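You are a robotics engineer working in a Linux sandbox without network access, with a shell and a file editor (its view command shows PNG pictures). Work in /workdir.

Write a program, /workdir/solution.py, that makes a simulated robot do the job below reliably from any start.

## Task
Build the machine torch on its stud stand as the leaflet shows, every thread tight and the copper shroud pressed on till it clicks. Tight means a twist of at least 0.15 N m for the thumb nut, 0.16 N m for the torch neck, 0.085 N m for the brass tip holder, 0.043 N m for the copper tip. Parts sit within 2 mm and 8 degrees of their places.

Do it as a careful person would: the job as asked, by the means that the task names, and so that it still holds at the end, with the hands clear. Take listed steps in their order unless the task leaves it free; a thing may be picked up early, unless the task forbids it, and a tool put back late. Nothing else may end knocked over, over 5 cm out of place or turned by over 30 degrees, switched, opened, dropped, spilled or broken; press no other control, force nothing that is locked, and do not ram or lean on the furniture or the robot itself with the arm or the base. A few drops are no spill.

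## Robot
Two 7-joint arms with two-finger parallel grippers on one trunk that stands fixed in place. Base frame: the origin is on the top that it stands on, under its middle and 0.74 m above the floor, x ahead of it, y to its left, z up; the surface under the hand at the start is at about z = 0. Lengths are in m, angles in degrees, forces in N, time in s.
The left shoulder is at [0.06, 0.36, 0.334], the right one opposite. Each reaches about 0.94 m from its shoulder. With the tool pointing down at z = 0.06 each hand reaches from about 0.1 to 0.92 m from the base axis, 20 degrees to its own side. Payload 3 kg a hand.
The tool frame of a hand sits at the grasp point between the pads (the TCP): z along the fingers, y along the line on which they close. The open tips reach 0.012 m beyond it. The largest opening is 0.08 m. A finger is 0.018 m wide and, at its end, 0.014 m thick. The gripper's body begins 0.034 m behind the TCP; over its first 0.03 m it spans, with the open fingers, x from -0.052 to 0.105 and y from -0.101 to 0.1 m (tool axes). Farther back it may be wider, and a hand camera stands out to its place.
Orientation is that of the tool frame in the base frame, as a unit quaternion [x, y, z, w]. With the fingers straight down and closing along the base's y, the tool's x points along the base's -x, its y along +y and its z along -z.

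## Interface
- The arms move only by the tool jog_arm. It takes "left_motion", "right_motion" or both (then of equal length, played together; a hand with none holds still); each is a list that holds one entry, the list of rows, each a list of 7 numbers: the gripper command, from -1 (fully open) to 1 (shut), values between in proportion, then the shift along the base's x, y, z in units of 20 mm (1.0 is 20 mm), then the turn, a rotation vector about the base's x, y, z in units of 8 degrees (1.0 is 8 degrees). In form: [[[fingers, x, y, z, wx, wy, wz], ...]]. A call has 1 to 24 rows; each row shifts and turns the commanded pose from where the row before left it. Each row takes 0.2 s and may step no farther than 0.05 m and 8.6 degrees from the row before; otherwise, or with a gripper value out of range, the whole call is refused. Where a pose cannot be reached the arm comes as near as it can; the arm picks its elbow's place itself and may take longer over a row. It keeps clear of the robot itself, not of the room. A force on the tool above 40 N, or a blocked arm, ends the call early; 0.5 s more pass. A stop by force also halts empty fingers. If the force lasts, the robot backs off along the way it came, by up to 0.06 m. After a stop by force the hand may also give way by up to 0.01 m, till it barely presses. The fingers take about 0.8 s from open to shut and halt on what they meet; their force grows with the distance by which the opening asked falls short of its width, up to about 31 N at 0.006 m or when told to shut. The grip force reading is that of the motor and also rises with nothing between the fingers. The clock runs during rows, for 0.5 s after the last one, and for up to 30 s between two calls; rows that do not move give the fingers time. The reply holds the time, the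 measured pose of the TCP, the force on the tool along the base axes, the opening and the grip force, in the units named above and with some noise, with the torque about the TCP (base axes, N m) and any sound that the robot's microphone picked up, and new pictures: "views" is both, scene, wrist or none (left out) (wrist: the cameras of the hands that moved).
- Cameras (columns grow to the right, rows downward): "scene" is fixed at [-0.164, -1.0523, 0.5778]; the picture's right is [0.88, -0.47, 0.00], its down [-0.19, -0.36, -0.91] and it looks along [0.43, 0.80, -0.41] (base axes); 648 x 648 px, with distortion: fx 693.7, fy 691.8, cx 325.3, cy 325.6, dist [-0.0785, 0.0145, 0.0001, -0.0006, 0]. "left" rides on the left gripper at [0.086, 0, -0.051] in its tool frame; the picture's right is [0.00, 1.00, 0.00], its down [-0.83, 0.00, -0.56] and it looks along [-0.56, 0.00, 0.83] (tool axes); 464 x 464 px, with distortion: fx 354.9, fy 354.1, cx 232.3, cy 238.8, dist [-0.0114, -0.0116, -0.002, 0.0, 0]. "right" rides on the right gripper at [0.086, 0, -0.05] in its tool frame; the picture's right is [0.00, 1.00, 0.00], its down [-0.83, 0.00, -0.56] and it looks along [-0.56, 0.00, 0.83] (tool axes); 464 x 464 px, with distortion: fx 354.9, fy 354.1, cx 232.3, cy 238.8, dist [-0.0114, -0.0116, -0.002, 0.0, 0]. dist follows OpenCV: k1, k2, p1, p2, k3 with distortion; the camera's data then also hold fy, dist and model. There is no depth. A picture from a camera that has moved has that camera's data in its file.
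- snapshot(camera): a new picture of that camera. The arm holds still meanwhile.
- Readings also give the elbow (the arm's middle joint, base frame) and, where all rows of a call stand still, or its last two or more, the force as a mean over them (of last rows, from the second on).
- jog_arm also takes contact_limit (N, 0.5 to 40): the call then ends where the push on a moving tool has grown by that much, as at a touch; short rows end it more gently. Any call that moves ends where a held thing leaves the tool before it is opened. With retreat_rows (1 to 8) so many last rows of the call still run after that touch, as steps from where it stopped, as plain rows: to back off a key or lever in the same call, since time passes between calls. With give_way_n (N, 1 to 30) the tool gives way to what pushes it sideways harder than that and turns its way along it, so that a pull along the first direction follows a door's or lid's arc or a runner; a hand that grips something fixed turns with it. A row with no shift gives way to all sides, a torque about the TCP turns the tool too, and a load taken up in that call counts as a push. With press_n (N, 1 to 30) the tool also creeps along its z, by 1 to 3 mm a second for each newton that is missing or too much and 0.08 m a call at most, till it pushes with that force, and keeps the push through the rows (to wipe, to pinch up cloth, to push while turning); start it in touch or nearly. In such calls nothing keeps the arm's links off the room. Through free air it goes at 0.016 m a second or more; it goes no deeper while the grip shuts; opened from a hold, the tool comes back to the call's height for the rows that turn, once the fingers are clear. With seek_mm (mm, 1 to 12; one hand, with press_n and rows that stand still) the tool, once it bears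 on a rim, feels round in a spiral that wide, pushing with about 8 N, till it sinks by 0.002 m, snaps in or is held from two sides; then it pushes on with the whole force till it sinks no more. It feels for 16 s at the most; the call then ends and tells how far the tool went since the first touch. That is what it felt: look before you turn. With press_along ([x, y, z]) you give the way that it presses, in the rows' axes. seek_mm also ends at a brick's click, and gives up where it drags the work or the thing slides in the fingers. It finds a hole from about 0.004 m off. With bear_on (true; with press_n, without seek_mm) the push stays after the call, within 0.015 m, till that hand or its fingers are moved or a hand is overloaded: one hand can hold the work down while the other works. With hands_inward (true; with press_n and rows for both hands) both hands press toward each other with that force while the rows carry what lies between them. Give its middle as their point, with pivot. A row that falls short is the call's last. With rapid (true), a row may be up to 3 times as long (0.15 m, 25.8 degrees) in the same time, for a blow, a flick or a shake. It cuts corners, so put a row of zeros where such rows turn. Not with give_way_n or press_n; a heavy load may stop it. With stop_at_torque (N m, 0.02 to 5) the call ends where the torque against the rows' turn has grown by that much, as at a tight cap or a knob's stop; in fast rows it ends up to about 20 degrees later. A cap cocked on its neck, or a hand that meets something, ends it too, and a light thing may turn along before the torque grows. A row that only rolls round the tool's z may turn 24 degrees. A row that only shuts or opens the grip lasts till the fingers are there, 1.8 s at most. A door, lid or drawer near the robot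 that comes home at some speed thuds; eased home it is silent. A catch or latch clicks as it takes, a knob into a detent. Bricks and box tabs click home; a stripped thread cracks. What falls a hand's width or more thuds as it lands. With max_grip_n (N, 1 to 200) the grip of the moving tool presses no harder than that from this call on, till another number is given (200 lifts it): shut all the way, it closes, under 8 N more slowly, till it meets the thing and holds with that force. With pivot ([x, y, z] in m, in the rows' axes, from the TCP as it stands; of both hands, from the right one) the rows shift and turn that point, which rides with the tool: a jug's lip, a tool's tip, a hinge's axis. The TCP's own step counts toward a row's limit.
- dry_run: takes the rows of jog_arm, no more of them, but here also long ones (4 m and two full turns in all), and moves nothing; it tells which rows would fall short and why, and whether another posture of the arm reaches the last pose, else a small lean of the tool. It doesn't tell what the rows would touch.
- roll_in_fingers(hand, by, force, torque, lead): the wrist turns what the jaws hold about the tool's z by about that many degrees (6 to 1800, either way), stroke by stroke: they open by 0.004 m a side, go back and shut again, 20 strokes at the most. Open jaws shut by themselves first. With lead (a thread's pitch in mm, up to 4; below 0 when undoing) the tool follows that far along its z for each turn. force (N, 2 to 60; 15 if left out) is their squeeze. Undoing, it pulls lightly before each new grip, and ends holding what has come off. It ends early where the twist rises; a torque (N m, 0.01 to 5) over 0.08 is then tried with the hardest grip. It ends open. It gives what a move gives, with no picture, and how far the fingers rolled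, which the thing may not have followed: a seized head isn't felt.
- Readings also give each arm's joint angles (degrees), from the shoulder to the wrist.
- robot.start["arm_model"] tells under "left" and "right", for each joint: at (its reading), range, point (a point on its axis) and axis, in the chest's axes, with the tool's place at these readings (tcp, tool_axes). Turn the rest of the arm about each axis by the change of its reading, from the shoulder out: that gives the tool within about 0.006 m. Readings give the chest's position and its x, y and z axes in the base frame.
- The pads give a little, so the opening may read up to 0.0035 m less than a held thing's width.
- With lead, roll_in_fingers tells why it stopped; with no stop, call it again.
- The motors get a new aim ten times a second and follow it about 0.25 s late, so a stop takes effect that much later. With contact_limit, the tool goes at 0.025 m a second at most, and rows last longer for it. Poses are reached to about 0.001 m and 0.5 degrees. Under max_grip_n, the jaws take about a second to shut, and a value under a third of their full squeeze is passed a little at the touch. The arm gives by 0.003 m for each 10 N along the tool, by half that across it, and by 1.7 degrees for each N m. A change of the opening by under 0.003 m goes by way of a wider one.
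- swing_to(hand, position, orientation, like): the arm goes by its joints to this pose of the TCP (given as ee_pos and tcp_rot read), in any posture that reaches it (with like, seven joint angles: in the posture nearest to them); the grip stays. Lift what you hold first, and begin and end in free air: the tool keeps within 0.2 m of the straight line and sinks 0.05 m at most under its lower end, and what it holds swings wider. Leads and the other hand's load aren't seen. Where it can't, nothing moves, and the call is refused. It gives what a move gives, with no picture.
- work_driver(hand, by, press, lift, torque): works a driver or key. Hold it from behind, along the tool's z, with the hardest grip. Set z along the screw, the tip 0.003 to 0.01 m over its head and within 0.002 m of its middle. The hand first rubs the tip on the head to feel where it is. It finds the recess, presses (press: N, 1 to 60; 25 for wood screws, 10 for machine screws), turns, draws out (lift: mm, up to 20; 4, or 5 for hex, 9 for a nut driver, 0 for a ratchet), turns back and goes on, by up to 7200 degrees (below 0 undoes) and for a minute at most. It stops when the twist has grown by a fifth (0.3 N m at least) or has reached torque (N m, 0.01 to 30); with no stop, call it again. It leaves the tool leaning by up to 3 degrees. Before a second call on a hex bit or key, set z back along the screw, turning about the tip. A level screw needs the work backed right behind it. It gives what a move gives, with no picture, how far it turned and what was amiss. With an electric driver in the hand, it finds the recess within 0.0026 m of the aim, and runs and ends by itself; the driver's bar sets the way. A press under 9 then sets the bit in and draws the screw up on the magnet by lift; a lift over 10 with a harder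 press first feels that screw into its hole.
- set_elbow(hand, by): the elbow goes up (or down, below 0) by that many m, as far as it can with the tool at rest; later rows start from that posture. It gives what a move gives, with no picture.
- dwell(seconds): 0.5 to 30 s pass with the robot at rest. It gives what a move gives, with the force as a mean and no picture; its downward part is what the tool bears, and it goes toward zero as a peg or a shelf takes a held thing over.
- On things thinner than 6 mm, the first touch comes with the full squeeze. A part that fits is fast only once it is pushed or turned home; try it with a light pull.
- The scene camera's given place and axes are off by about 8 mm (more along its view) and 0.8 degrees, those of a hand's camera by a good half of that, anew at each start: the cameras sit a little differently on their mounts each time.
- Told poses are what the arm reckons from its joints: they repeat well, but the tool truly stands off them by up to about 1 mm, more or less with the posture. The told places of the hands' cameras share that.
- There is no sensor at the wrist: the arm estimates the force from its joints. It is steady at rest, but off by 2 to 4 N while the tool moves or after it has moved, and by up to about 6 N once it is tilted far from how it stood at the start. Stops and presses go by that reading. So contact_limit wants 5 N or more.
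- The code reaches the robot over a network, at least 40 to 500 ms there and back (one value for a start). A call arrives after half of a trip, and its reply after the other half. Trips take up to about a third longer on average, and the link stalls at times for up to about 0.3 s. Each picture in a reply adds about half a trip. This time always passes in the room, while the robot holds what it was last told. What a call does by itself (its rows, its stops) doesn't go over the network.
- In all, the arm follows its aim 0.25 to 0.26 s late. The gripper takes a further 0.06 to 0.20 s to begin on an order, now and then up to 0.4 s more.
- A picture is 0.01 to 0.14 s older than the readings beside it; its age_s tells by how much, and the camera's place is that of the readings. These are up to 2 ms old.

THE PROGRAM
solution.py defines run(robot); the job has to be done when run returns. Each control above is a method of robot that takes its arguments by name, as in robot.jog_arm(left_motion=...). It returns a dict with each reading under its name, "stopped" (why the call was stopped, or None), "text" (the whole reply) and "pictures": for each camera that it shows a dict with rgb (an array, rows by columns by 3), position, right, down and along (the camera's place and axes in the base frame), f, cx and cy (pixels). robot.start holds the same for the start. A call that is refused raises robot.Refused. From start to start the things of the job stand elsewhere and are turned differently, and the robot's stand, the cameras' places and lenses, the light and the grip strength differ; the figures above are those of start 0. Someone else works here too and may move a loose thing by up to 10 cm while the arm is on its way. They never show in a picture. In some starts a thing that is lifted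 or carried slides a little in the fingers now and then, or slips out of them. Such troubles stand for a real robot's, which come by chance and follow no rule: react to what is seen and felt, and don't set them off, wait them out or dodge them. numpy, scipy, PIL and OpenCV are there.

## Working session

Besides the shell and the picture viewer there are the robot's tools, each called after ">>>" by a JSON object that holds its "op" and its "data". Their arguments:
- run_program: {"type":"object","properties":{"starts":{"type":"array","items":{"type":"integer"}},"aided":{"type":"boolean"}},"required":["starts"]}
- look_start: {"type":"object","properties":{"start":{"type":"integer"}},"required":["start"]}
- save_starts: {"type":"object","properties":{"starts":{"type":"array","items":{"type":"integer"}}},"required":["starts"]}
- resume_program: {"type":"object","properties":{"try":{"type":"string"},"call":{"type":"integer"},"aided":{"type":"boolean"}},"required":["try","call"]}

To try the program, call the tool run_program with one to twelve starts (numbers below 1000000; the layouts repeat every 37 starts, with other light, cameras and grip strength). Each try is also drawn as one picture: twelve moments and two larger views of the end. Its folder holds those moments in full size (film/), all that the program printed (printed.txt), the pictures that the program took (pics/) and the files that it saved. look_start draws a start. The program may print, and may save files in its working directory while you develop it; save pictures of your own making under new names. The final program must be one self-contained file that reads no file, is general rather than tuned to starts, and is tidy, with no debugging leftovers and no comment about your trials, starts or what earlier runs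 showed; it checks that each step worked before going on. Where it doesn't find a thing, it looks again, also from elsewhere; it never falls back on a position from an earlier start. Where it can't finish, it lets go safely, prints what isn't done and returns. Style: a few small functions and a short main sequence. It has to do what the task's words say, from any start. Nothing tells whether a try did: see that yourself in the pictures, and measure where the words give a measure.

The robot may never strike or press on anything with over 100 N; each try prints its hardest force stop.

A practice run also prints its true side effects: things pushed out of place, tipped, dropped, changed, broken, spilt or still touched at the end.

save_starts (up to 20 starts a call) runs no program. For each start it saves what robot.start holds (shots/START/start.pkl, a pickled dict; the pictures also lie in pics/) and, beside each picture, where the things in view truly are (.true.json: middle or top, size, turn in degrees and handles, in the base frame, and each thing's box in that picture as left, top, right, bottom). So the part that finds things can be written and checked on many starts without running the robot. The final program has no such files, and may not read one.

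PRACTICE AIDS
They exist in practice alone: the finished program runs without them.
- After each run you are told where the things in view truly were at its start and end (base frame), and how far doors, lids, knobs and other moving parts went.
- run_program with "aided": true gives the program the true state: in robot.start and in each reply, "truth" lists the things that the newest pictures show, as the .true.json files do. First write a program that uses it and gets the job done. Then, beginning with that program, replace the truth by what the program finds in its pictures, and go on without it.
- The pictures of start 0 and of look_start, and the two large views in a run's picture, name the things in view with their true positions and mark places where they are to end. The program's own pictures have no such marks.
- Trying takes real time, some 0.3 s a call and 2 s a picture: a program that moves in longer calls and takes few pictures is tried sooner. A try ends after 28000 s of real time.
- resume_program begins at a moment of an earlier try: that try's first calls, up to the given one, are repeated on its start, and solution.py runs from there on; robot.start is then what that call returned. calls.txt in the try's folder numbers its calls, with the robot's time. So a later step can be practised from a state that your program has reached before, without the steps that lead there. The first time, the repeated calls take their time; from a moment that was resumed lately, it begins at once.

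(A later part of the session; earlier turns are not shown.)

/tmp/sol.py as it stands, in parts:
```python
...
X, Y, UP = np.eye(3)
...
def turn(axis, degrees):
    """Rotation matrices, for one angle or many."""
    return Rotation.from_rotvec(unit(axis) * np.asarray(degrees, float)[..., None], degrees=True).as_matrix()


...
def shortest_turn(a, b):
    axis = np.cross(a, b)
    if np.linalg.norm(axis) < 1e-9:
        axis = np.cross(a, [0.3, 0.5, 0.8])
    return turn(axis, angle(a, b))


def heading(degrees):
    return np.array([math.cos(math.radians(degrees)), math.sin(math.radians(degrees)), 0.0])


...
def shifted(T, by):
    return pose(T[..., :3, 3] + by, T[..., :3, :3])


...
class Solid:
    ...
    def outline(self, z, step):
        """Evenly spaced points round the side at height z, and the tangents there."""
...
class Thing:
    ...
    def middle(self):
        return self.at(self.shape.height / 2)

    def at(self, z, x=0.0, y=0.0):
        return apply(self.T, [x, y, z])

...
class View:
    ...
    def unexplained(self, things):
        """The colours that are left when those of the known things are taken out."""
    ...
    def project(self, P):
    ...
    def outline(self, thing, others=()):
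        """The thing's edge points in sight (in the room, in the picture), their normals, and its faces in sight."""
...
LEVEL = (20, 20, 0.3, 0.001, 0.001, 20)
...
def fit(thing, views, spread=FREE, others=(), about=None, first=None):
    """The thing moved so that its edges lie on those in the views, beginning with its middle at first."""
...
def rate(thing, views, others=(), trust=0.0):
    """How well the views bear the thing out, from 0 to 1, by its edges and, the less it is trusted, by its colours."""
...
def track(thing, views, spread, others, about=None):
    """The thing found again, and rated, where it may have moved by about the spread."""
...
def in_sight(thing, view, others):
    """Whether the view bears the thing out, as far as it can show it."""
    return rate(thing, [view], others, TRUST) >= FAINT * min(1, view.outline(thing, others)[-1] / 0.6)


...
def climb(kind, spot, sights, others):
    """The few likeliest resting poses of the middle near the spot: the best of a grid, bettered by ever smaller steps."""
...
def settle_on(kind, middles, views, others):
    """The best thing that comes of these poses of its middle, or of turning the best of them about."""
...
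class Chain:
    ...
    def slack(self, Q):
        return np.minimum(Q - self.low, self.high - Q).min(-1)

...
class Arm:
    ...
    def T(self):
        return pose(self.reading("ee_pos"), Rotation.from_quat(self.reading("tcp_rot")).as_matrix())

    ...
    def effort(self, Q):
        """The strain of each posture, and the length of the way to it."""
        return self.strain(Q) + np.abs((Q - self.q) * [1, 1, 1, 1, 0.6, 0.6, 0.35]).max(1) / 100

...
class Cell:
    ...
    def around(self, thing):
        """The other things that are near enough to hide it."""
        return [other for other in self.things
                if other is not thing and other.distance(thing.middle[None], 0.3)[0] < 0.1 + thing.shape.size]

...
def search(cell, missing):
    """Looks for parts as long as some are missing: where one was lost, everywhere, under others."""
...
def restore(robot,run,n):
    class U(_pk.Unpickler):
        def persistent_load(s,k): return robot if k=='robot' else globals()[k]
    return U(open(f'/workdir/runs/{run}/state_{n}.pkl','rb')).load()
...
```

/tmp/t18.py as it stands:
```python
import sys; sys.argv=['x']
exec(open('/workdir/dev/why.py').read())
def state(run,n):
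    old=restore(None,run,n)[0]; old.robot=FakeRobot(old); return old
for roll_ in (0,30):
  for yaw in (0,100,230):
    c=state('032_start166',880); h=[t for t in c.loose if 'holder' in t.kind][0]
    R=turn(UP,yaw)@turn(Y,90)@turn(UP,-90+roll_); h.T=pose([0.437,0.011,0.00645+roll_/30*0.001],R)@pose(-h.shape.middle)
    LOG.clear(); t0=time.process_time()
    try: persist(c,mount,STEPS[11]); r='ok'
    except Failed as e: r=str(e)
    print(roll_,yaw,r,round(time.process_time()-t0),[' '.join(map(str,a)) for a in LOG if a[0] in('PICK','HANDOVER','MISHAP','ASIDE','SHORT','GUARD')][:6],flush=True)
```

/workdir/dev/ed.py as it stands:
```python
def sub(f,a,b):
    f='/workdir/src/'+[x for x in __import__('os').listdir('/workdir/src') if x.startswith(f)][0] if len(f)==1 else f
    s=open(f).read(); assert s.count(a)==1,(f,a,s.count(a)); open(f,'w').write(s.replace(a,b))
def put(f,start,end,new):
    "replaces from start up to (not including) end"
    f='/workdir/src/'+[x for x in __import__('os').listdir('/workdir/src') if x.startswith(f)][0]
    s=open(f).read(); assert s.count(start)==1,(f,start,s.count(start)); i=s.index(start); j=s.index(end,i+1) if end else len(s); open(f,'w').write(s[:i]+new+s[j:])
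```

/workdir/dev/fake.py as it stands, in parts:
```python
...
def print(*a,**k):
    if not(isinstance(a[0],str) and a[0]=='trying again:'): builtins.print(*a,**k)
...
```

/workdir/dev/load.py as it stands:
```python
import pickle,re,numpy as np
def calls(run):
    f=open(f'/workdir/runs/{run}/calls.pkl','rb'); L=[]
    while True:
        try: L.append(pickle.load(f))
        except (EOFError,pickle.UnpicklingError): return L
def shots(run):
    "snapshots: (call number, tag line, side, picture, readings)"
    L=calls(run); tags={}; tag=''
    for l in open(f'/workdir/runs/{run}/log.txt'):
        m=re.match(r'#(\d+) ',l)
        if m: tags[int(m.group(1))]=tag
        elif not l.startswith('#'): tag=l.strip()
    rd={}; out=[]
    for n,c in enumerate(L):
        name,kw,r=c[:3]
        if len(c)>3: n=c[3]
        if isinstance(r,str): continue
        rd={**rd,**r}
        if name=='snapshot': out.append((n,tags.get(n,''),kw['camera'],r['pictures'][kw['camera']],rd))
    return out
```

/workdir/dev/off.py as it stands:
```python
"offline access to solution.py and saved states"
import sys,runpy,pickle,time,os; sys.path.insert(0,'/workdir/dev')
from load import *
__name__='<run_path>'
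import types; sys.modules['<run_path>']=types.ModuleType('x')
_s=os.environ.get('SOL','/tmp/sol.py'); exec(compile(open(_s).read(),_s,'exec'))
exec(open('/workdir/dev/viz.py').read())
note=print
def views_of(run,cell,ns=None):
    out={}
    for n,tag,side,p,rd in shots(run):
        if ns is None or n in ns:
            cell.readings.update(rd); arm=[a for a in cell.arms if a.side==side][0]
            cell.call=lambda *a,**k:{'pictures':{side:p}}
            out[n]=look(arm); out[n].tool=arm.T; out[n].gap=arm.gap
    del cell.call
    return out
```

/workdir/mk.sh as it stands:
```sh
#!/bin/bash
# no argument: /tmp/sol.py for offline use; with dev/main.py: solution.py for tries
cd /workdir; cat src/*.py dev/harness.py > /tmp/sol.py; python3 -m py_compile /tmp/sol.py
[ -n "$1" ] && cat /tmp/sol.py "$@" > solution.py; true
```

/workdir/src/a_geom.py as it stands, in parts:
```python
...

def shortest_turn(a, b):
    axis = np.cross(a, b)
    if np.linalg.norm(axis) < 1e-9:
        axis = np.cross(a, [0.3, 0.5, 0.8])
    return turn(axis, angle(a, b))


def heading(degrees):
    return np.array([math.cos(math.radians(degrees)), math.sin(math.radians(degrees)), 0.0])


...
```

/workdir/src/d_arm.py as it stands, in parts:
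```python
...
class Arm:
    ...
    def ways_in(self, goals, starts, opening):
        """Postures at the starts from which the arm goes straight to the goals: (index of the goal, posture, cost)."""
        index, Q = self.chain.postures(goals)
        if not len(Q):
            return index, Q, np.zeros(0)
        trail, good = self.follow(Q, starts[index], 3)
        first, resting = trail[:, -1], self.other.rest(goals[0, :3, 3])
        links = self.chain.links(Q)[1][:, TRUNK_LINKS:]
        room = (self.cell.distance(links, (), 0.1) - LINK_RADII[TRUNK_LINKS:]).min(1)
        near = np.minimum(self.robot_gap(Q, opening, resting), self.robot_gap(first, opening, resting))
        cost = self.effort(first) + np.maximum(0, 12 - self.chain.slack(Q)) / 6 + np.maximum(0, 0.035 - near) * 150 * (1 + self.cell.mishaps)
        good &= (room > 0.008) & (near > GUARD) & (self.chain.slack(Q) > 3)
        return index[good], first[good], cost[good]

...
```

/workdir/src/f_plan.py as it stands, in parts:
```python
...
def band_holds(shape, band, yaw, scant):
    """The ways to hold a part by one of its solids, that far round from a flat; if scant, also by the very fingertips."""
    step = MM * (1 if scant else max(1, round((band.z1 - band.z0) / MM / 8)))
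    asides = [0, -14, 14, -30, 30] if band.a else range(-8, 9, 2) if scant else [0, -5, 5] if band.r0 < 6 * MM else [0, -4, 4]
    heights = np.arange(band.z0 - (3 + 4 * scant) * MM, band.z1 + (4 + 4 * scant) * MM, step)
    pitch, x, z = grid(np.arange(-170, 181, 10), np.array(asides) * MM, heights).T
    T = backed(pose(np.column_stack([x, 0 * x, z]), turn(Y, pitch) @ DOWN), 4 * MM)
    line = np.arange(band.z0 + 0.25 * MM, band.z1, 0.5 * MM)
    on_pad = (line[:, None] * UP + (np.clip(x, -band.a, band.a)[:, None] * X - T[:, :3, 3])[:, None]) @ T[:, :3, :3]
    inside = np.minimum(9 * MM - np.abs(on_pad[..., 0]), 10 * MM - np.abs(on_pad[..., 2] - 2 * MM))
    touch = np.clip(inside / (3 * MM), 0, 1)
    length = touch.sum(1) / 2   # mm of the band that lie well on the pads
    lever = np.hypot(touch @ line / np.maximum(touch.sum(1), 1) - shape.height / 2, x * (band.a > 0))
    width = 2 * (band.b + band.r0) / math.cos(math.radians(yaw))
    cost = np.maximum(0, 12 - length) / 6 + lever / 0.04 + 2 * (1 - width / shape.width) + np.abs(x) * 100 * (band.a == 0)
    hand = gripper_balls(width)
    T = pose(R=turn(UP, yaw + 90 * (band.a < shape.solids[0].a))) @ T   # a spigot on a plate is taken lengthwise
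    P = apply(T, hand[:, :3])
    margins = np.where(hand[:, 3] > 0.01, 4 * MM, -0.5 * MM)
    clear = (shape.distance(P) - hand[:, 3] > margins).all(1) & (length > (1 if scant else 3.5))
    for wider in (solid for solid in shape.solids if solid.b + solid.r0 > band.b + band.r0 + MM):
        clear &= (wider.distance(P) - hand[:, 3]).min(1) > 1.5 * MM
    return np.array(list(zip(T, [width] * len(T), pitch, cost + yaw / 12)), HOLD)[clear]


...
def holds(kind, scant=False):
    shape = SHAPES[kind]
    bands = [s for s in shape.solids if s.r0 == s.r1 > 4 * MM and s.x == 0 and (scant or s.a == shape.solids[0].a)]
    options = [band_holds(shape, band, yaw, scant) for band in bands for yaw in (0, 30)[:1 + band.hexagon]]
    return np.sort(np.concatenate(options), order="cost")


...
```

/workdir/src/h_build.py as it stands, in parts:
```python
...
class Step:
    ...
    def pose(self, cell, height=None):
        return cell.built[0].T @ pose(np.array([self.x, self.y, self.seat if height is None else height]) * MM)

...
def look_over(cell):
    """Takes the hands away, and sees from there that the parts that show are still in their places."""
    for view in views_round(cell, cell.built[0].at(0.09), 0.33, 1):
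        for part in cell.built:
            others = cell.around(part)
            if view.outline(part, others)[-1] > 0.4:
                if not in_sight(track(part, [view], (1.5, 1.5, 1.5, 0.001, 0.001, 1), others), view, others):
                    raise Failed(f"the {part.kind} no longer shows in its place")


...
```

```bash
cd /workdir; cat > /tmp/t20.py <<'E'
exec(open('/workdir/dev/off.py').read())
import glob
note=lambda *a:None
for run in sys.argv[1].split(','):
    run='033_start'+run
    st=sorted(int(f.split('_')[-1][:-4]) for f in glob.glob(f'/workdir/runs/{run}/state_*.pkl'))
    out=[]
    for a,b in ((st[-1],st[-1]+12),(st[-2],st[-2]+12),(st[-3],st[-3]+12),(st[-4],st[-4]+12)):
        cell=restore(None,run,a)[0]
        for n,view in views_of(run,cell,range(a+1,b)).items():
            d=np.linalg.norm(view.eye-cell.built[0].at(0.09))
            for part in cell.built:
                others=cell.around(part); share=view.outline(part,others)[-1]
                if share>0.4:
                    seen=track(part,[view],(1.5,1.5,1.5,0.001,0.001,1),others)
                    out.append(f"{'!!' if not in_sight(seen,view,others) else ''}{part.kind.split()[-1][:4]}:{seen.score:.2f}/{share:.1f}/{d:.2f}")
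    print(run,' '.join(out),flush=True)
E
export OMP_NUM_THREADS=1; python3 /tmp/t20.py 222,223,226,231,232,233 > /tmp/o1 2>&1 & python3 /tmp/t20.py 235,240,241,245,247,249 > /tmp/o2 2>&1; wait; cat /tmp/o1 /tmp/o2 | cut -c1-700
```

```text
033_start222 nut:0.61/1.0/0.11
033_start223 
033_start226 
033_start231 nut:0.66/1.0/0.09 nut:0.58/0.5/0.17 stan:0.64/0.6/0.24
033_start232 
033_start233 stan:0.52/0.4/0.20 neck:0.43/0.5/0.20 stan:0.68/0.6/0.21 hous:0.42/0.4/0.21 plat:0.56/0.5/0.21 nut:0.46/0.8/0.21 nut:0.41/0.8/0.21 nut:0.70/1.0/0.09 stan:0.62/0.5/0.19 hous:0.49/0.5/0.19 plat:0.50/0.5/0.19 nut:0.52/0.9/0.19 nut:0.62/1.0/0.19 nut:0.61/0.8/0.10 nut:0.69/0.8/0.11
033_start235 stan:0.52/0.4/0.17 plat:0.57/0.6/0.17 nut:0.69/1.0/0.17 neck:0.69/0.6/0.17 stan:0.61/0.5/0.20 hous:0.55/0.5/0.20 plat:0.47/0.4/0.20
033_start240 stan:0.52/0.4/0.25 stan:0.64/0.5/0.18 hous:0.53/0.4/0.18 plat:0.39/0.4/0.18 nut:0.49/0.8/0.18 stan:0.60/0.5/0.18 plat:0.36/0.4/0.18 nut:0.60/1.0/0.18 nut:0.41/0.5/0.22 stan:0.66/0.5/0.21 hous:0.52/0.4/0.21 nut:0.44/0.4/0.21
033_start241 stan:0.53/0.5/0.21 nut:0.34/0.8/0.21
033_start245 stan:0.48/0.5/0.26 plat:0.43/0.5/0.26 nut:0.46/0.9/0.26 stan:0.57/0.5/0.27 hous:0.30/0.4/0.27 plat:0.40/0.4/0.27 nut:0.37/0.8/0.27 stan:0.47/0.4/0.24 plat:0.34/0.4/0.24 nut:0.47/0.9/0.24 stan:0.40/0.4/0.30 stan:0.62/0.6/0.20 hous:0.35/0.5/0.20 plat:0.56/0.5/0.20 nut:0.43/1.0/0.20 nut:0.33/0.8/0.20 stan:0.57/0.5/0.19 plat:0.50/0.4/0.19 nut:0.58/1.0/0.19 stan:0.64/0.5/0.17 hous:0.51/0.6/0.17 plat:0.58/0.5/0.17 neck:0.49/0.4/0.17
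033_start247 nut:0.42/0.4/0.23 stan:0.50/0.4/0.27 hous:0.41/0.4/0.27 plat:0.43/0.4/0.27 nut:0.77/0.6/0.18
033_start249 stan:0.52/0.4/0.17 plat:0.54/0.5/0.17 nut:0.39/0.5/0.17 stan:0.57/0.5/0.18 plat:0.51/0.5/0.18 nut:0.73/1.0/0.08 stan:0.44/0.4/0.28
```

```bash
cd /workdir; sed -i 's/cell.built\[0\].at(0.09), 0.33, 1)/cell.built[0].at(0.09), 0.38, 1)/' src/h_build.py; ./mk.sh; grep -n "refresh brass tip holder True" runs/033_start247/log.txt | head -8 | cut -c1-160; cat > /tmp/t21.py <<'E'
exec(open('/workdir/dev/off.py').read())
import glob
run='033_start247'; L=open(f'/workdir/runs/{run}/log.txt').read().split('\n'); snaps=[]
st=sorted(int(f.split('_')[-1][:-4]) for f in glob.glob(f'/workdir/runs/{run}/state_*.pkl'))
for l in L:
    m=re.match(r'#(\d+) .*snapshot',l)
    if m: snaps.append(int(m.group(1)))
    if 'refresh brass tip holder True' in l:
        ns=snaps[-2:]; cell=restore(None,run,max(s for s in st if s<ns[0]))[0]; V=list(views_of(run,cell,ns).values())
        mid=np.array(re.search(r'\[([^\]]*)\]',l).group(1).split(),float)/1000
        h=[t for t in cell.loose if 'holder' in t.kind][0]; h.T=shifted(h.T,mid-h.middle); others=cell.around(h)
        seen=settle_on(h.kind,list(climb(h.kind,h.middle,[(v,v.unexplained(others)) for v in V],others)),V,others)
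        print(l[:90],'->',round(seen.score,2),(seen.middle*1000).round(1),seen.T[2,:3].round(2))
E
OMP_NUM_THREADS=1 python3 /tmp/t21.py 2>&1 | tail -12
```

```text
1119:   refresh brass tip holder True 0.72 [ 141.3 -255.8   11.8] [ 0.3 -0.  -0.2] 0 <0 0 -0 t0/0>
1346:   refresh brass tip holder True 0.71 [ 141.2 -256.    11.9] [ 0.1 -0.6 -0.1] 0 <0 0 -0 t0/0>
1382:   refresh brass tip holder True 0.67 [ 141.3 -255.8   12. ] [ 0.1 -0.3 -0. ] 0 <0 0 -0 t0/0>
1414:   refresh brass tip holder True 0.69 [ 141.2 -256.    11.9] [-0.  -0.6 -0.1] 0 <0 0 -0 t0/0>
1464:   refresh brass tip holder True 0.6 [380.  -24.5   6.1] [-4.   0.7 -6.1] 90 <0 -0 0 t90/90>
1500:   refresh brass tip holder True 0.63 [384.1 -25.9   5.9] [-0.2 -1.1  0. ] 90 <0 -1 -0 t90/90>
1508:   refresh brass tip holder True 0.65 [384.1 -25.9   5.6] [ 0.   0.1 -1.4] 90 <0 -1 -0 t90/90>
1544:   refresh brass tip holder True 0.59 [384.2 -23.5   5.8] [0.5 0.2 0.3] 90 <0 -0 -0 t90/90>
   refresh brass tip holder True 0.72 [ 141.3 -255.8   11.8] [ 0.3 -0.  -0.2] 0 <0 0 -0 t0 -> 0.71 [ 141.3 -255.8   11.8] [-0. -0.  1.]
   refresh brass tip holder True 0.71 [ 141.2 -256.    11.9] [ 0.1 -0.6 -0.1] 0 <0 0 -0 t0 -> 0.7 [ 141.3 -256.    11.9] [-0.  0.  1.]
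   refresh brass tip holder True 0.67 [ 141.3 -255.8   12. ] [ 0.1 -0.3 -0. ] 0 <0 0 -0 t0 -> 0.66 [ 141.3 -255.8   12. ] [-0.  0.  1.]
   refresh brass tip holder True 0.69 [ 141.2 -256.    11.9] [-0.  -0.6 -0.1] 0 <0 0 -0 t0 -> 0.7 [ 141.2 -256.    11.9] [-0. -0.  1.]
   refresh brass tip holder True 0.6 [380.  -24.5   6.1] [-4.   0.7 -6.1] 90 <0 -0 0 t90/9 -> 0.35 [380.2 -24.3   6.1] [-0.  1. -0.]
   refresh brass tip holder True 0.63 [384.1 -25.9   5.9] [-0.2 -1.1  0. ] 90 <0 -1 -0 t90 -> 0.33 [383.9 -26.    6.1] [ 0.  1. -0.]
   refresh brass tip holder True 0.65 [384.1 -25.9   5.6] [ 0.   0.1 -1.4] 90 <0 -1 -0 t90 -> 0.34 [383.9 -25.9   6.1] [ 0.  1. -0.]
   refresh brass tip holder True 0.59 [384.2 -23.5   5.8] [0.5 0.2 0.3] 90 <0 -0 -0 t90/90 -> 0.42 [384.4 -23.2   6.3] [-0.  1.  0.]
   refresh brass tip holder True 0.56 [395.4 -27.4   6.3] [-0.5  1.7 -1.5] 90 <0 -0 0 t90/ -> 0.28 [395.2 -27.2   6.5] [-0.  1.  0.]
   refresh brass tip holder True 0.47 [398.  -28.1   6.1] [-0.1  0.3  0.4] 90 <0 -0 0 t90/ -> 0.46 [397.9 -28.    6. ] [-0.  1.  0.]
```

```bash
cd /workdir; cat > fin.sh <<'E'
#!/bin/bash
# the final solution.py: the sources without their notes
cd /workdir; cat src/*.py | grep -v '^ *note(' > solution.py; python3 -m py_compile solution.py; rm -rf __pycache__
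E
chmod +x fin.sh; ./fin.sh; wc solution.py; grep -n "note\|truth\|print(\|open(" solution.py; python3 -m pyflakes solution.py 2>&1 | head; awk 'length>130' solution.py | wc -l; awk 'length>136{print FILENAME":"NR": "length}' solution.py; python3 - <<'E'
import ast,re
s=open('/workdir/solution.py').read(); t=ast.parse(s)
names=[n.name for n in ast.walk(t) if isinstance(n,(ast.FunctionDef,ast.ClassDef))]+[x.id for n in t.body if isinstance(n,ast.Assign) for tt in n.targets for x in ast.walk(tt) if isinstance(x,ast.Name)]
print('unused:',[n for n in names if len(re.findall(r'\b'+n+r'\b',s))<2])
for f in ast.walk(t):
    if isinstance(f,ast.FunctionDef):
        st={x.id for x in ast.walk(f) if isinstance(x,ast.Name) and isinstance(x.ctx,ast.Store)}|{a.arg for a in f.args.args}
        ld={x.id for x in ast.walk(f) if isinstance(x,ast.Name) and isinstance(x.ctx,ast.Load)}
        u=st-ld-{'_','self'}
        if u: print(f.name,u)
import builtins
alldef={x.id for x in ast.walk(t) if isinstance(x,ast.Name) and isinstance(x.ctx,ast.Store)}|set(names)|{a.arg for a in ast.walk(t) if isinstance(a,ast.arg)}|{(a.asname or a.name) for a in ast.walk(t) if isinstance(a,ast.alias)}|{h.name for h in ast.walk(t) if isinstance(h,ast.ExceptHandler)}|set(dir(builtins))
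print('undefined:',{x.id for x in ast.walk(t) if isinstance(x,ast.Name)}-alldef)
E
```

```text
  2457  16705 127148 solution.py
1307:def solve_print(views, matches, arms, pads=()):
1371:    solve_print(views, matches, cell.arms)
1373:    points, normal = solve_print(views, matches, cell.arms, pads)
2380:            print("trying again:", mishap)
2434:    print("stopped:", failure)
2436:        print("not done:", step.kind)
2442:        print("the hands may not be clear:", mishap)
2453:            print("done:", step.kind)
2455:        print("the torch is built")
python3.13: No module named pyflakes
11
solution.py:1056: 141
unused: ['shortest_turn']
undefined: set()
```

```bash
cd /workdir; cat > /tmp/t22.py <<'E'
exec(open('/workdir/dev/off.py').read())
import glob
run='033_start247'; L=open(f'/workdir/runs/{run}/log.txt').read().split('\n'); snaps=[]; ims=[]
st=sorted(int(f.split('_')[-1][:-4]) for f in glob.glob(f'/workdir/runs/{run}/state_*.pkl'))
k=0
for l in L:
    m=re.match(r'#(\d+) .*snapshot',l)
    if m: snaps.append(int(m.group(1)))
    if 'refresh brass tip holder True' in l and ' 90 <' in l:
        ns=snaps[-2:]; cell=restore(None,run,max(s for s in st if s<ns[0]))[0]; V=list(views_of(run,cell,ns).values())
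        mid=np.array(re.search(r'\[([^\]]*)\]',l).group(1).split(),float)/1000
        h=[t for t in cell.loose if 'holder' in t.kind][0]; h.T=shifted(h.T,mid-h.middle); others=cell.around(h)
        seen=settle_on(h.kind,list(climb(h.kind,h.middle,[(v,v.unexplained(others)) for v in V],others)),V,others)
        rs=[fit(Thing(h.kind,seen.T@pose(R=turn(UP,a))),V,LEVEL) for a in range(0,60,5)]
        print([round(rate(r,V,others),2) for r in rs],[round(r.middle[2]*1000,1) for r in rs[::3]])
        if k in(0,3,5):
          for v in V:
            c=v.project(seen.middle).round().astype(int); im=cv2.resize(v.rgb[c[1]-40:c[1]+40,c[0]-40:c[0]+40],None,fx=4,fy=4,interpolation=cv2.INTER_CUBIC); ims.append(im)
        k+=1
cv2.imwrite('/tmp/a.png',np.vstack([np.hstack(ims[::2]),np.hstack(ims[1::2])])[...,::-1])
E
OMP_NUM_THREADS=1 python3 /tmp/t22.py 2>&1 | tail -12; grep -h "PICK brass" -A12 runs/033_start247/log.txt | grep -o "PICK.*\|max_grip_n.: 25}.* g=[0-9.]*" | sed 's/p=.* g=/g=/'
```

```text
[np.float64(0.35), np.float64(0.27), np.float64(0.43), np.float64(0.55), np.float64(0.54), np.float64(0.55), np.float64(0.58), np.float64(0.61), np.float64(0.65), np.float64(0.63), np.float64(0.6), np.float64(0.5)] [np.float64(6.1), np.float64(6.2), np.float64(6.4), np.float64(6.0)]
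[np.float64(0.4), np.float64(0.53), np.float64(0.67), np.float64(0.69), np.float64(0.65), np.float64(0.56), np.float64(0.46), np.float64(0.44), np.float64(0.43), np.float64(0.39), np.float64(0.37), np.float64(0.43)] [np.float64(5.9), np.float64(6.0), np.float64(5.9), np.float64(6.0)]
[np.float64(0.34), np.float64(0.54), np.float64(0.69), np.float64(0.72), np.float64(0.67), np.float64(0.57), np.float64(0.51), np.float64(0.49), np.float64(0.45), np.float64(0.45), np.float64(0.42), np.float64(0.39)] [np.float64(5.9), np.float64(5.8), np.float64(5.7), np.float64(5.9)]
[np.float64(0.41), np.float64(0.35), np.float64(0.41), np.float64(0.54), np.float64(0.62), np.float64(0.62), np.float64(0.6), np.float64(0.6), np.float64(0.57), np.float64(0.58), np.float64(0.52), np.float64(0.46)] [np.float64(6.2), np.float64(6.0), np.float64(6.0), np.float64(6.0)]
[np.float64(0.29), np.float64(0.38), np.float64(0.48), np.float64(0.52), np.float64(0.55), np.float64(0.57), np.float64(0.59), np.float64(0.63), np.float64(0.56), np.float64(0.42), np.float64(0.34), np.float64(0.31)] [np.float64(6.6), np.float64(6.4), np.float64(6.4), np.float64(6.5)]
[np.float64(0.47), np.float64(0.43), np.float64(0.37), np.float64(0.43), np.float64(0.46), np.float64(0.45), np.float64(0.47), np.float64(0.44), np.float64(0.45), np.float64(0.45), np.float64(0.48), np.float64(0.47)] [np.float64(6.0), np.float64(5.8), np.float64(5.9), np.float64(5.9)]
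PICK brass tip holder left 8.6 40.0 [ 6.6  0.  15.1] 40
PICK brass tip holder left 10.9 40.0 [ 6.6  0.  15.1] 40
PICK brass tip holder left 15.4 40.0 [ 6.6  0.  18.1] 40
PICK brass tip holder right 13.2 50.0 [ 9.1  0.  23.6] 50
PICK brass tip holder right 4.8 -80.0 [-11.9   0.    7.7] 15
PICK brass tip holder right 5.9 100.0 [11.9  0.  10.3] 18
PICK brass tip holder right 6.9 -80.0 [-11.9   0.   15.7] 18
PICK brass tip holder right 7.3 80.0 [11.9  0.  17.7] 17
PICK brass tip holder right 12.0 90.0 [ 6.9  4.  12. ] 0
```

View /tmp/a.png

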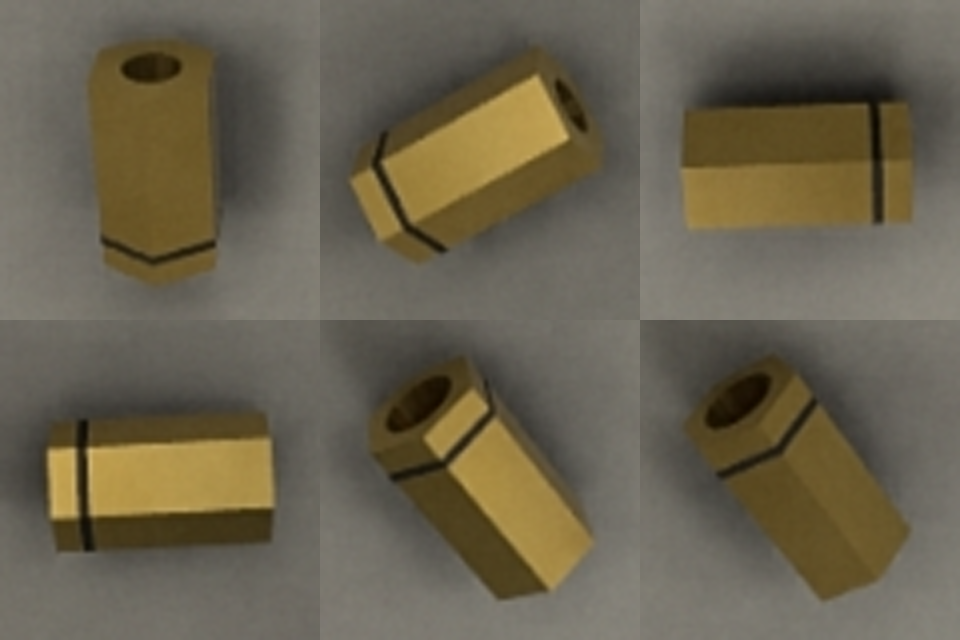

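```bash
cd /workdir; cp src_old10/c_vision.py src/c_vision.py; python3 - <<'E'
exec(open('dev/ed.py').read())
sub('f','for band in bands for yaw in (0, 30)[:1 + band.hexagon]]','for band in bands for yaw in ((0, -15, 15, 30) if band.hexagon else (0,))]')
sub('f','cost + yaw / 12))','cost + abs(yaw) / 12))')
put('a','def shortest_turn(a, b):','def heading(','')
sub('d','''        cost = self.effort(first) + np.maximum(0, 12 - self.chain.slack(Q)) / 6 + np.maximum(0, 0.035 - near) * 150 * (1 + self.cell.mishaps)
''','''        cost = self.effort(first) + np.maximum(0, 12 - self.chain.slack(Q)) / 6
        cost += np.maximum(0, 0.035 - near) * 150 * (1 + self.cell.mishaps)
''')
E
./mk.sh; awk '/PICK brass/{p=1; print} p&&/max_grip_n.: 25/{match($0,/ g=[0-9.]*/); print substr($0,RSTART,RLENGTH); p=0}' runs/033_start247/log.txt | tr '\n' ' '; echo; export OMP_NUM_THREADS=1; sed 's/for roll_ in (0,30)/for roll_ in (0,7.5,15)/; s/for yaw in (0,100,230)/for yaw in (0,230)/' /tmp/t18.py > /tmp/t18a.py; sed 's/for roll_ in (0,30)/for roll_ in (22.5,38,45)/; s/for yaw in (0,100,230)/for yaw in (100,300)/' /tmp/t18.py > /tmp/t18b.py; (python3 /tmp/t18a.py > /tmp/o1 2>&1 & python3 /tmp/t18b.py > /tmp/o2 2>&1; wait); cat /tmp/o1 /tmp/o2 | cut -c1-300
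```

```text
PICK brass tip holder left 8.6 40.0 [ 6.6  0.  15.1] 40 PICK brass tip holder left 10.9 40.0 [ 6.6  0.  15.1] 40 PICK brass tip holder left 15.4 40.0 [ 6.6  0.  18.1] 40 PICK brass tip holder right 13.2 50.0 [ 9.1  0.  23.6] 50  g=0.012 PICK brass tip holder right 4.8 -80.0 [-11.9   0.    7.7] 15  g=0.012 PICK brass tip holder right 5.9 100.0 [11.9  0.  10.3] 18  g=0.0102 PICK brass tip holder right 6.9 -80.0 [-11.9   0.   15.7] 18  g=0.0117 PICK brass tip holder right 7.3 80.0 [11.9  0.  17.7] 17  g=0.0117 PICK brass tip holder right 12.0 90.0 [ 6.9  4.  12. ] 0  g=0.0123 
0 0 ok 8 ['PICK brass tip holder right 6.3 90.0 [ 6.9  4.  12. ] 0']
0 230 ok 7 ['PICK brass tip holder right 6.5 -90.0 [-6.9 -4.  12. ] 0']
7.5 0 ok 27 ['ASIDE brass tip holder [0.437 0.011 0.007]', 'PICK brass tip holder right 2.6 90.0 [ 9.7  2.6 12. ] 8', 'PICK brass tip holder right 5.4 90.0 [ 7.7  2.1 12. ] 0']
7.5 230 ok 25 ['ASIDE brass tip holder [0.437 0.011 0.007]', 'PICK brass tip holder right 2.8 90.0 [ 9.7  2.6 12. ] 8', 'PICK brass tip holder right 5.5 90.0 [ 7.7  2.1 12. ] 0']
15 0 ok 7 ['PICK brass tip holder right 5.3 90.0 [ 7.7  2.1 12. ] 0']
15 230 ok 7 ['PICK brass tip holder right 5.4 -90.0 [-7.7 -2.1 12. ] 0']
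22.5 100 ok 26 ['ASIDE brass tip holder [0.437 0.011 0.007]', 'PICK brass tip holder right 1.5 -90.0 [-10.   0.  12.] 8', 'PICK brass tip holder right 4.3 90.0 [ 8.  0. 12.] 0']
22.5 300 ok 26 ['ASIDE brass tip holder [0.437 0.011 0.007]', 'PICK brass tip holder right 1.4 90.0 [10.  0. 12.] 8', 'PICK brass tip holder right 4.3 90.0 [ 8.  0. 12.] 0']
38 100 ok 7 ['PICK brass tip holder right 4.5 -90.0 [-8.  0. 12.] 8']
38 300 ok 7 ['PICK brass tip holder right 4.4 90.0 [ 8.  0. 12.] 8']
45 100 ok 6 ['PICK brass tip holder right 5.3 -90.0 [-7.7  2.1 12. ] 0']
45 300 ok 7 ['PICK brass tip holder right 5.2 90.0 [ 7.7 -2.1 12. ] 0']
```

```bash
cd /workdir && cat fin.sh && ./fin.sh && python -m py_compile solution.py && wc -l solution.py && grep -n "note(\|truth\|on_a_flat" solution.py; python -m pyflakes solution.py 2>&1 | head
```

```text
#!/bin/bash
# the final solution.py: the sources without their notes
cd /workdir; cat src/*.py | grep -v '^ *note(' > solution.py; python3 -m py_compile solution.py; rm -rf __pycache__
2444 solution.py
python3.13: No module named pyflakes
```

```bash
cd /workdir && cat src/h_build.py
```

```text
# ------------------------------------------------------------------ the torch

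@dataclass(frozen=True)
class Thread:
    start: float   # the height in mm at which the part rests on it, not yet turned
    pitch: float
    tight: float   # N m
    tool: float    # the height of the tool over the part's bottom, in mm


@dataclass(frozen=True)
class Step:
    """A part, what it is aimed by, and the heights in mm at which its bottom begins to go on and ends."""
    kind: str
    base: str
    entry: float
    seat: float
    x: float = 0
    y: float = 0
    thread: Thread = None

    def pose(self, cell, height=None):
        return cell.built[0].T @ pose(np.array([self.x, self.y, self.seat if height is None else height]) * MM)

    def place(self, cell):
        end = self.seat if self.thread is None else self.thread.start
        turns = pose(R=turn(UP, np.arange(0, 360, 15))) if self.kind == "brass tip holder" else symmetries(self.kind)
        base = next((thing for thing in cell.built if thing.kind == self.base), cell.built[0])
        return Place(self.pose(cell, end) @ turns, (self.entry - end) * MM, base)


STEPS = [
    Step("insulating plate", "stand", 84.7, 21.9),
    Step("spring housing", "stand", 84.7, 29.8),
    *[Step("die spring", "spring housing", 45.8, 34, x, y) for x, y in POCKETS],
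    Step("neck plate", "stand", 84.7, 46),
    *[Step("thumb nut", "neck plate", 84.7, 67.8, x, 0, Thread(74.3, 1.0, 0.15, 17.5)) for x in STUDS],
    Step("torch neck", "neck plate", 83.5, 72.1, thread=Thread(78.4, 2.0, 0.16, 66)),
    Step("insulator ring", "torch neck", 156, 140.2),
    Step("brass tip holder", "torch neck", 156, 148.7, thread=Thread(152.9, 1.25, 0.085, 20)),
    Step("gas diffuser", "brass tip holder", 172.7, 148.8),
    Step("copper tip", "torch neck", 172.7, 166, thread=Thread(169.4, 1.0, 0.043, 21)),
    Step("copper shroud", "torch neck", 195, 139.8),
]
STROKE = 240   # degrees that the wrist turns in one go


def roll(arm, degrees, pitch=0.0, step=24, **options):
    """Turns the tool about its own axis, clockwise for degrees above 0, following a thread of that pitch."""
    n, z = max(1, math.ceil(abs(degrees) / step)), arm.aim[:3, 2]
    row = [1 - arm.opening / 0.04, *(z * pitch * MM * degrees / 360 / n / 0.02).tolist(), *(z * degrees / n / 8).tolist()]
    return arm.jog([row] * n, **options)


class Screwing:
    """Screws a part home that rests on its thread, stroke by stroke, watching it go down."""

    def __init__(self, cell, part, step):
        self.cell, self.part, self.thread = cell, part, step.thread
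        self.arm = max(cell.arms, key=lambda arm: np.linalg.norm(part.middle - arm.foot))
        self.hold = pose([0, 0, self.thread.tool * MM], DOWN)
        self.others = cell.around(part)
        self.seat, self.travel = step.pose(cell)[2, 3], (step.thread.start - step.seat) * MM
        self.start, self.heights = None, []

    def come_down(self):
        """Brings the open hand round the part, with the wrist wound back."""
        arm, part = self.arm, self.part
        arm.other.make_room(part.middle)
        arm.set_fingers(opening_for(part.kind))
        poses = part.T @ symmetries(part.kind)
        index, Q = arm.chain.postures(backed(poses @ self.hold, STANDOFF), ELBOWS[:1] + [10, 0, -15, 0, 0, 0, 0])
        k = np.argmin(np.abs(arm.chain.wound(Q) - 42))
        if not arm.travel(Q[k]):
            raise Mishap(f"the hand finds no way to the {part.kind}")
        part.T = poses[index[k]]
        close_in(arm, home_in(arm, part, self.hold, self.others))
        self.start = arm.T
        note('   come_down', arm.q.round(), 'height', round((part.T[2, 3] - self.seat) * 1000, 2))

    def wind_back(self):
        """Opens the fingers, turns back, measures the part's height, and gets ready to grip it again."""
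        arm, part = self.arm, self.part
        arm.set_fingers(opening_for(part.kind))
        roll(arm, 60 - (turn_of(arm.T[:3, :3] @ self.start[:3, :3].T) @ self.start[:3, 2] + 60) % 360)
        view = look(arm)
        seen = track(part, [view], (0.15, 0.15, 1.2, 0.001, 0.001, 0.001 if part.shape.round else 20), self.others)
        note('   stroke height', round((seen.T[2, 3] - self.seat) * 1000, 2), round(seen.score, 2), arm.q.round(), off_truth(self.cell, seen))
        if not in_sight(seen, view, self.others):
            raise Mishap(f"the {part.kind} has come off its thread")
        part.T = min(seen.T @ symmetries(part.kind), key=lambda T: apart(T @ self.hold, self.start)[1] + 1000 * (
            arm.chain.wound(arm.q) + turn_of((T @ self.hold)[:3, :3] @ arm.T[:3, :3].T) @ arm.T[:3, 2] < 5))
        self.heights.append(np.clip(part.T[2, 3] - self.seat, -2 * MM, min(self.heights) + MM))
        part.T[2, 3] = self.seat + self.heights[-1]
        if abs(arm.q[2]) > 45:
            arm.back_off(STANDOFF)
            self.come_down()
        else:
            arm.reach(part.T @ self.hold)

    def gain(self, strokes):
        """How many strokes' worth the part has sunk in the last so many."""
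        before = self.heights[-1 - strokes] if len(self.heights) > strokes else np.inf
        return (before - self.heights[-1]) / (self.thread.pitch * MM * STROKE / 360)

    def run_down(self):
        """Turns the part with a light grip till it is on its seat and sinks no more."""
        self.heights = [self.part.T[2, 3] - self.seat]
        low = max(min(2.5 * MM, 0.55 * self.travel), self.heights[0] - 0.7 * self.travel)
        while self.gain(3) > 1.3 or self.heights[-1] > low:
            if self.gain(7) < 1:
                raise Mishap(f"the {self.part.kind} does not run down its thread")
            self.arm.set_fingers(0, max_grip_n=14)
            roll(self.arm, STROKE, self.thread.pitch, **({"press_n": 5} if self.gain(3) < 1.3 else {}))
            self.wind_back()

    def tighten(self):
        """Turns on with a firm grip, on till the fingers slip, until the twist has been over the least in two strokes."""
        arm, felt = self.arm, 0
        for _ in range(7):
            arm.set_fingers(0, max_grip_n=FIRM)
            reply = roll(arm, 120, step=5, stop_at_torque=self.thread.tight + 0.025)
            note('   twist', reply["stopped"], reply[arm.side + "_moment"])
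            if "torque" in str(reply["stopped"]):
                roll(arm, 90, step=5)
                felt += 1
            if felt == 2:
                arm.set_fingers(opening_for(self.part.kind))
                return
            self.wind_back()
        raise Mishap(f"the {self.part.kind} does not get tight")

    def finish(self):
        self.come_down()
        self.run_down()
        self.tighten()
        self.arm.back_off(0.015, speed=0.3)
        self.arm.back_off(0.045)
        self.part.T = track(self.part, [look(self.arm)], (0.3, 0.3, 0.5, 0.001, 0.001, 20), self.others).T


def press_home(arm):
    """Presses the shroud on till it clicks."""
    for force in (12, 25):
        arm.jog(STILL * 2, press_n=force, press_along=[0, 0, -1])
        if arm.cell.clicked:
            return
    raise Mishap("the copper shroud does not click")


def check_placed(cell, step, views):
    """Makes sure that the part in work is at its place, by the views at hand or else from two other sides."""
    part, others = cell.in_work, cell.around(cell.in_work)
    highest = 3 * MM if step.thread is None else (step.thread.start - step.seat + 2.5) * MM
    for closer in [False] * bool(views) + [True]:
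        views = views_round(cell, part.middle, 0.145 + part.shape.size) if closer else views
        seen = track(part, views, (0.4 + closer, 0.4 + closer, 3, 2, 2, 1), others)
        off = seen.T[:3, 3] - (as_seen(cell, step.place(cell).base, views) @ step.pose(cell))[:3, 3]
        note('   in place', round(seen.score, 2), (off * 1000).round(1), round(angle(seen.axis, UP), 1), off_truth(cell, seen))
        if seen.score > SURE and np.linalg.norm(off[:2]) < 4 * MM and -3.5 * MM < off[2] < highest and angle(seen.axis, UP) < 7:
            return
    sights = [(view, view.unexplained(others)) for view in views]
    middles = [seen.T @ pose(part.shape.middle), step.pose(cell) @ pose(part.shape.middle, turn(X, 180))]
    seen = settle_on(part.kind, middles + list(climb(part.kind, part.middle, sights, others)), views, others)
    cell.in_work, cell.last_seen = None, part.middle * [1, 1, 0]
    part.T, part.score = seen.T, seen.score
    if seen.score < LIKELY:
        cell.things.remove(part)
    raise Mishap(f"the {part.kind} is not in its place")


def set_in(cell, step):
    """Fetches the step's part and leaves it on its place. Gives the arm that did it."""
    place = step.place(cell)
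    arm, seat = put(fetch(cell, find(cell, step.kind), place.seats), place)
    if step.kind == "copper shroud":
        press_home(arm)
    let_go(arm)
    cell.in_work = Thing(step.kind, seat if seat[2, 2] > 0 else seat @ symmetries(step.kind)[-1])
    cell.things.append(cell.in_work)
    return arm


def mount(cell, step):
    """Does one step of the leaflet. After a mishap it goes on with a part that is on already."""
    views = [] if cell.in_work else [look(set_in(cell, step))]
    part = cell.in_work
    check_placed(cell, step, views)
    if step.thread:
        Screwing(cell, part, step).finish()
    part.T[:3, 3], cell.in_work = step.pose(cell)[:3, 3], None
    cell.built.append(part)


def recover(cell):
    """Gets both hands empty and into free air."""
    for arm in cell.arms:
        if arm.load is None and arm.margin(arm.q)[0] < 0:
            arm.set_fingers(max(arm.gap + 6 * MM, arm.opening))
            arm.back_off(0.06)
    for arm in cell.arms:
        if arm.load is not None:
            put_away(arm)


def persist(cell, job, *arguments):
    """Does the job, with new tries after mishaps."""
    for cell.mishaps in range(12):
        try:
            if cell.mishaps:
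                recover(cell)
            return job(cell, *arguments)
        except (Mishap, cell.robot.Refused) as mishap:
            print("trying again:", mishap)
            note('MISHAP', mishap)
    raise Failed("too many mishaps")


def shut_in_later(cell, thing):
    """Whether the loose part is shut in, or would be much harder to get at beside what is built before it."""
    if cell.built[0].distance(thing.middle[None], 0.2)[0] > 0.11 and cell.elbow_room(thing.middle) > 0.15:
        return False
    steps = STEPS[:max(i for i, step in enumerate(STEPS) if step.kind == thing.kind) + 1]
    seats, loose, things = steps[-1].place(cell).seats, cell.loose, cell.things
    now = plan_pick(cell, thing, seats, loose)
    cell.things = things + [Thing(step.kind, step.pose(cell)) for step in steps[:-1]]
    later = plan_pick(cell, thing, seats, loose)
    cell.things = things
    return now is None or later is None or later[0] > now[0] + 5


def clear_the_stand(cell):
    """Sets aside the parts that stand too near the stand or the robot, while the neck is still free to rake them out."""
    search(cell, lambda: any(lacking(kind, cell.things) for kind in PARTS))
    for thing in sorted(cell.loose, key=lambda thing: -thing.box[1][2]):
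        if thing in cell.things and shut_in_later(cell, thing):
            note('ASIDE', thing.kind, thing.middle.round(3))
            put_away(fetch(cell, thing))


def get_bearings(cell):
    """Finds the leaflet, the stand, the boards and the parts, keeping high over the table till then."""
    clutter = Thing("clutter", pose([0.3, 0, 0]))
    cell.things = [clutter, Thing("leaflet's strip", pose([0.57, 0, 0]))]
    leaflet = read_leaflet(cell)
    cell.things = [clutter, leaflet]
    known, views = [leaflet] + [Thing("robot's foot", pose(arm.foot)) for arm in cell.arms], []
    for offset in (0, 0.08):
        if any(lacking(kind, known) for kind in FIXTURES + PARTS):
            views += survey(cell, offset)
            add_fixtures(views, known)
            take_stock(views, known)
    cell.things, cell.built = known, [thing for thing in known if thing.kind == "stand"]
    if not cell.built:
        raise Failed("the stand is not in sight")


def look_over(cell):
    """Takes the hands away, and sees from there that the parts that show are still in their places."""
    for view in views_round(cell, cell.built[0].at(0.09), 0.38, 1):
        for part in cell.built:
            others = cell.around(part)
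            if view.outline(part, others)[-1] > 0.4:
                if not in_sight(track(part, [view], (1.5, 1.5, 1.5, 0.001, 0.001, 1), others), view, others):
                    raise Failed(f"the {part.kind} no longer shows in its place")


def give_up(cell, failure):
    """Tells what is not done, and takes both hands, empty, away from the work."""
    print("stopped:", failure)
    for step in STEPS[max(0, len(cell.built) - 1):]:
        print("not done:", step.kind)
    try:
        recover(cell)
        for arm in cell.arms:
            arm.make_room(cell.built[0].middle if cell.built else 0.4 * X)
    except (Mishap, cell.robot.Refused) as mishap:
        print("the hands may not be clear:", mishap)


def run(robot):
    cell = Cell(robot)
    try:
        persist(cell, get_bearings)
        for step in STEPS:
            if step is STEPS[0] or step.kind == RAKE:
                persist(cell, clear_the_stand)
            persist(cell, mount, step)
            print("done:", step.kind)
        persist(cell, look_over)
        print("the torch is built")
    except Failed as failure:
        give_up(cell, failure)
```

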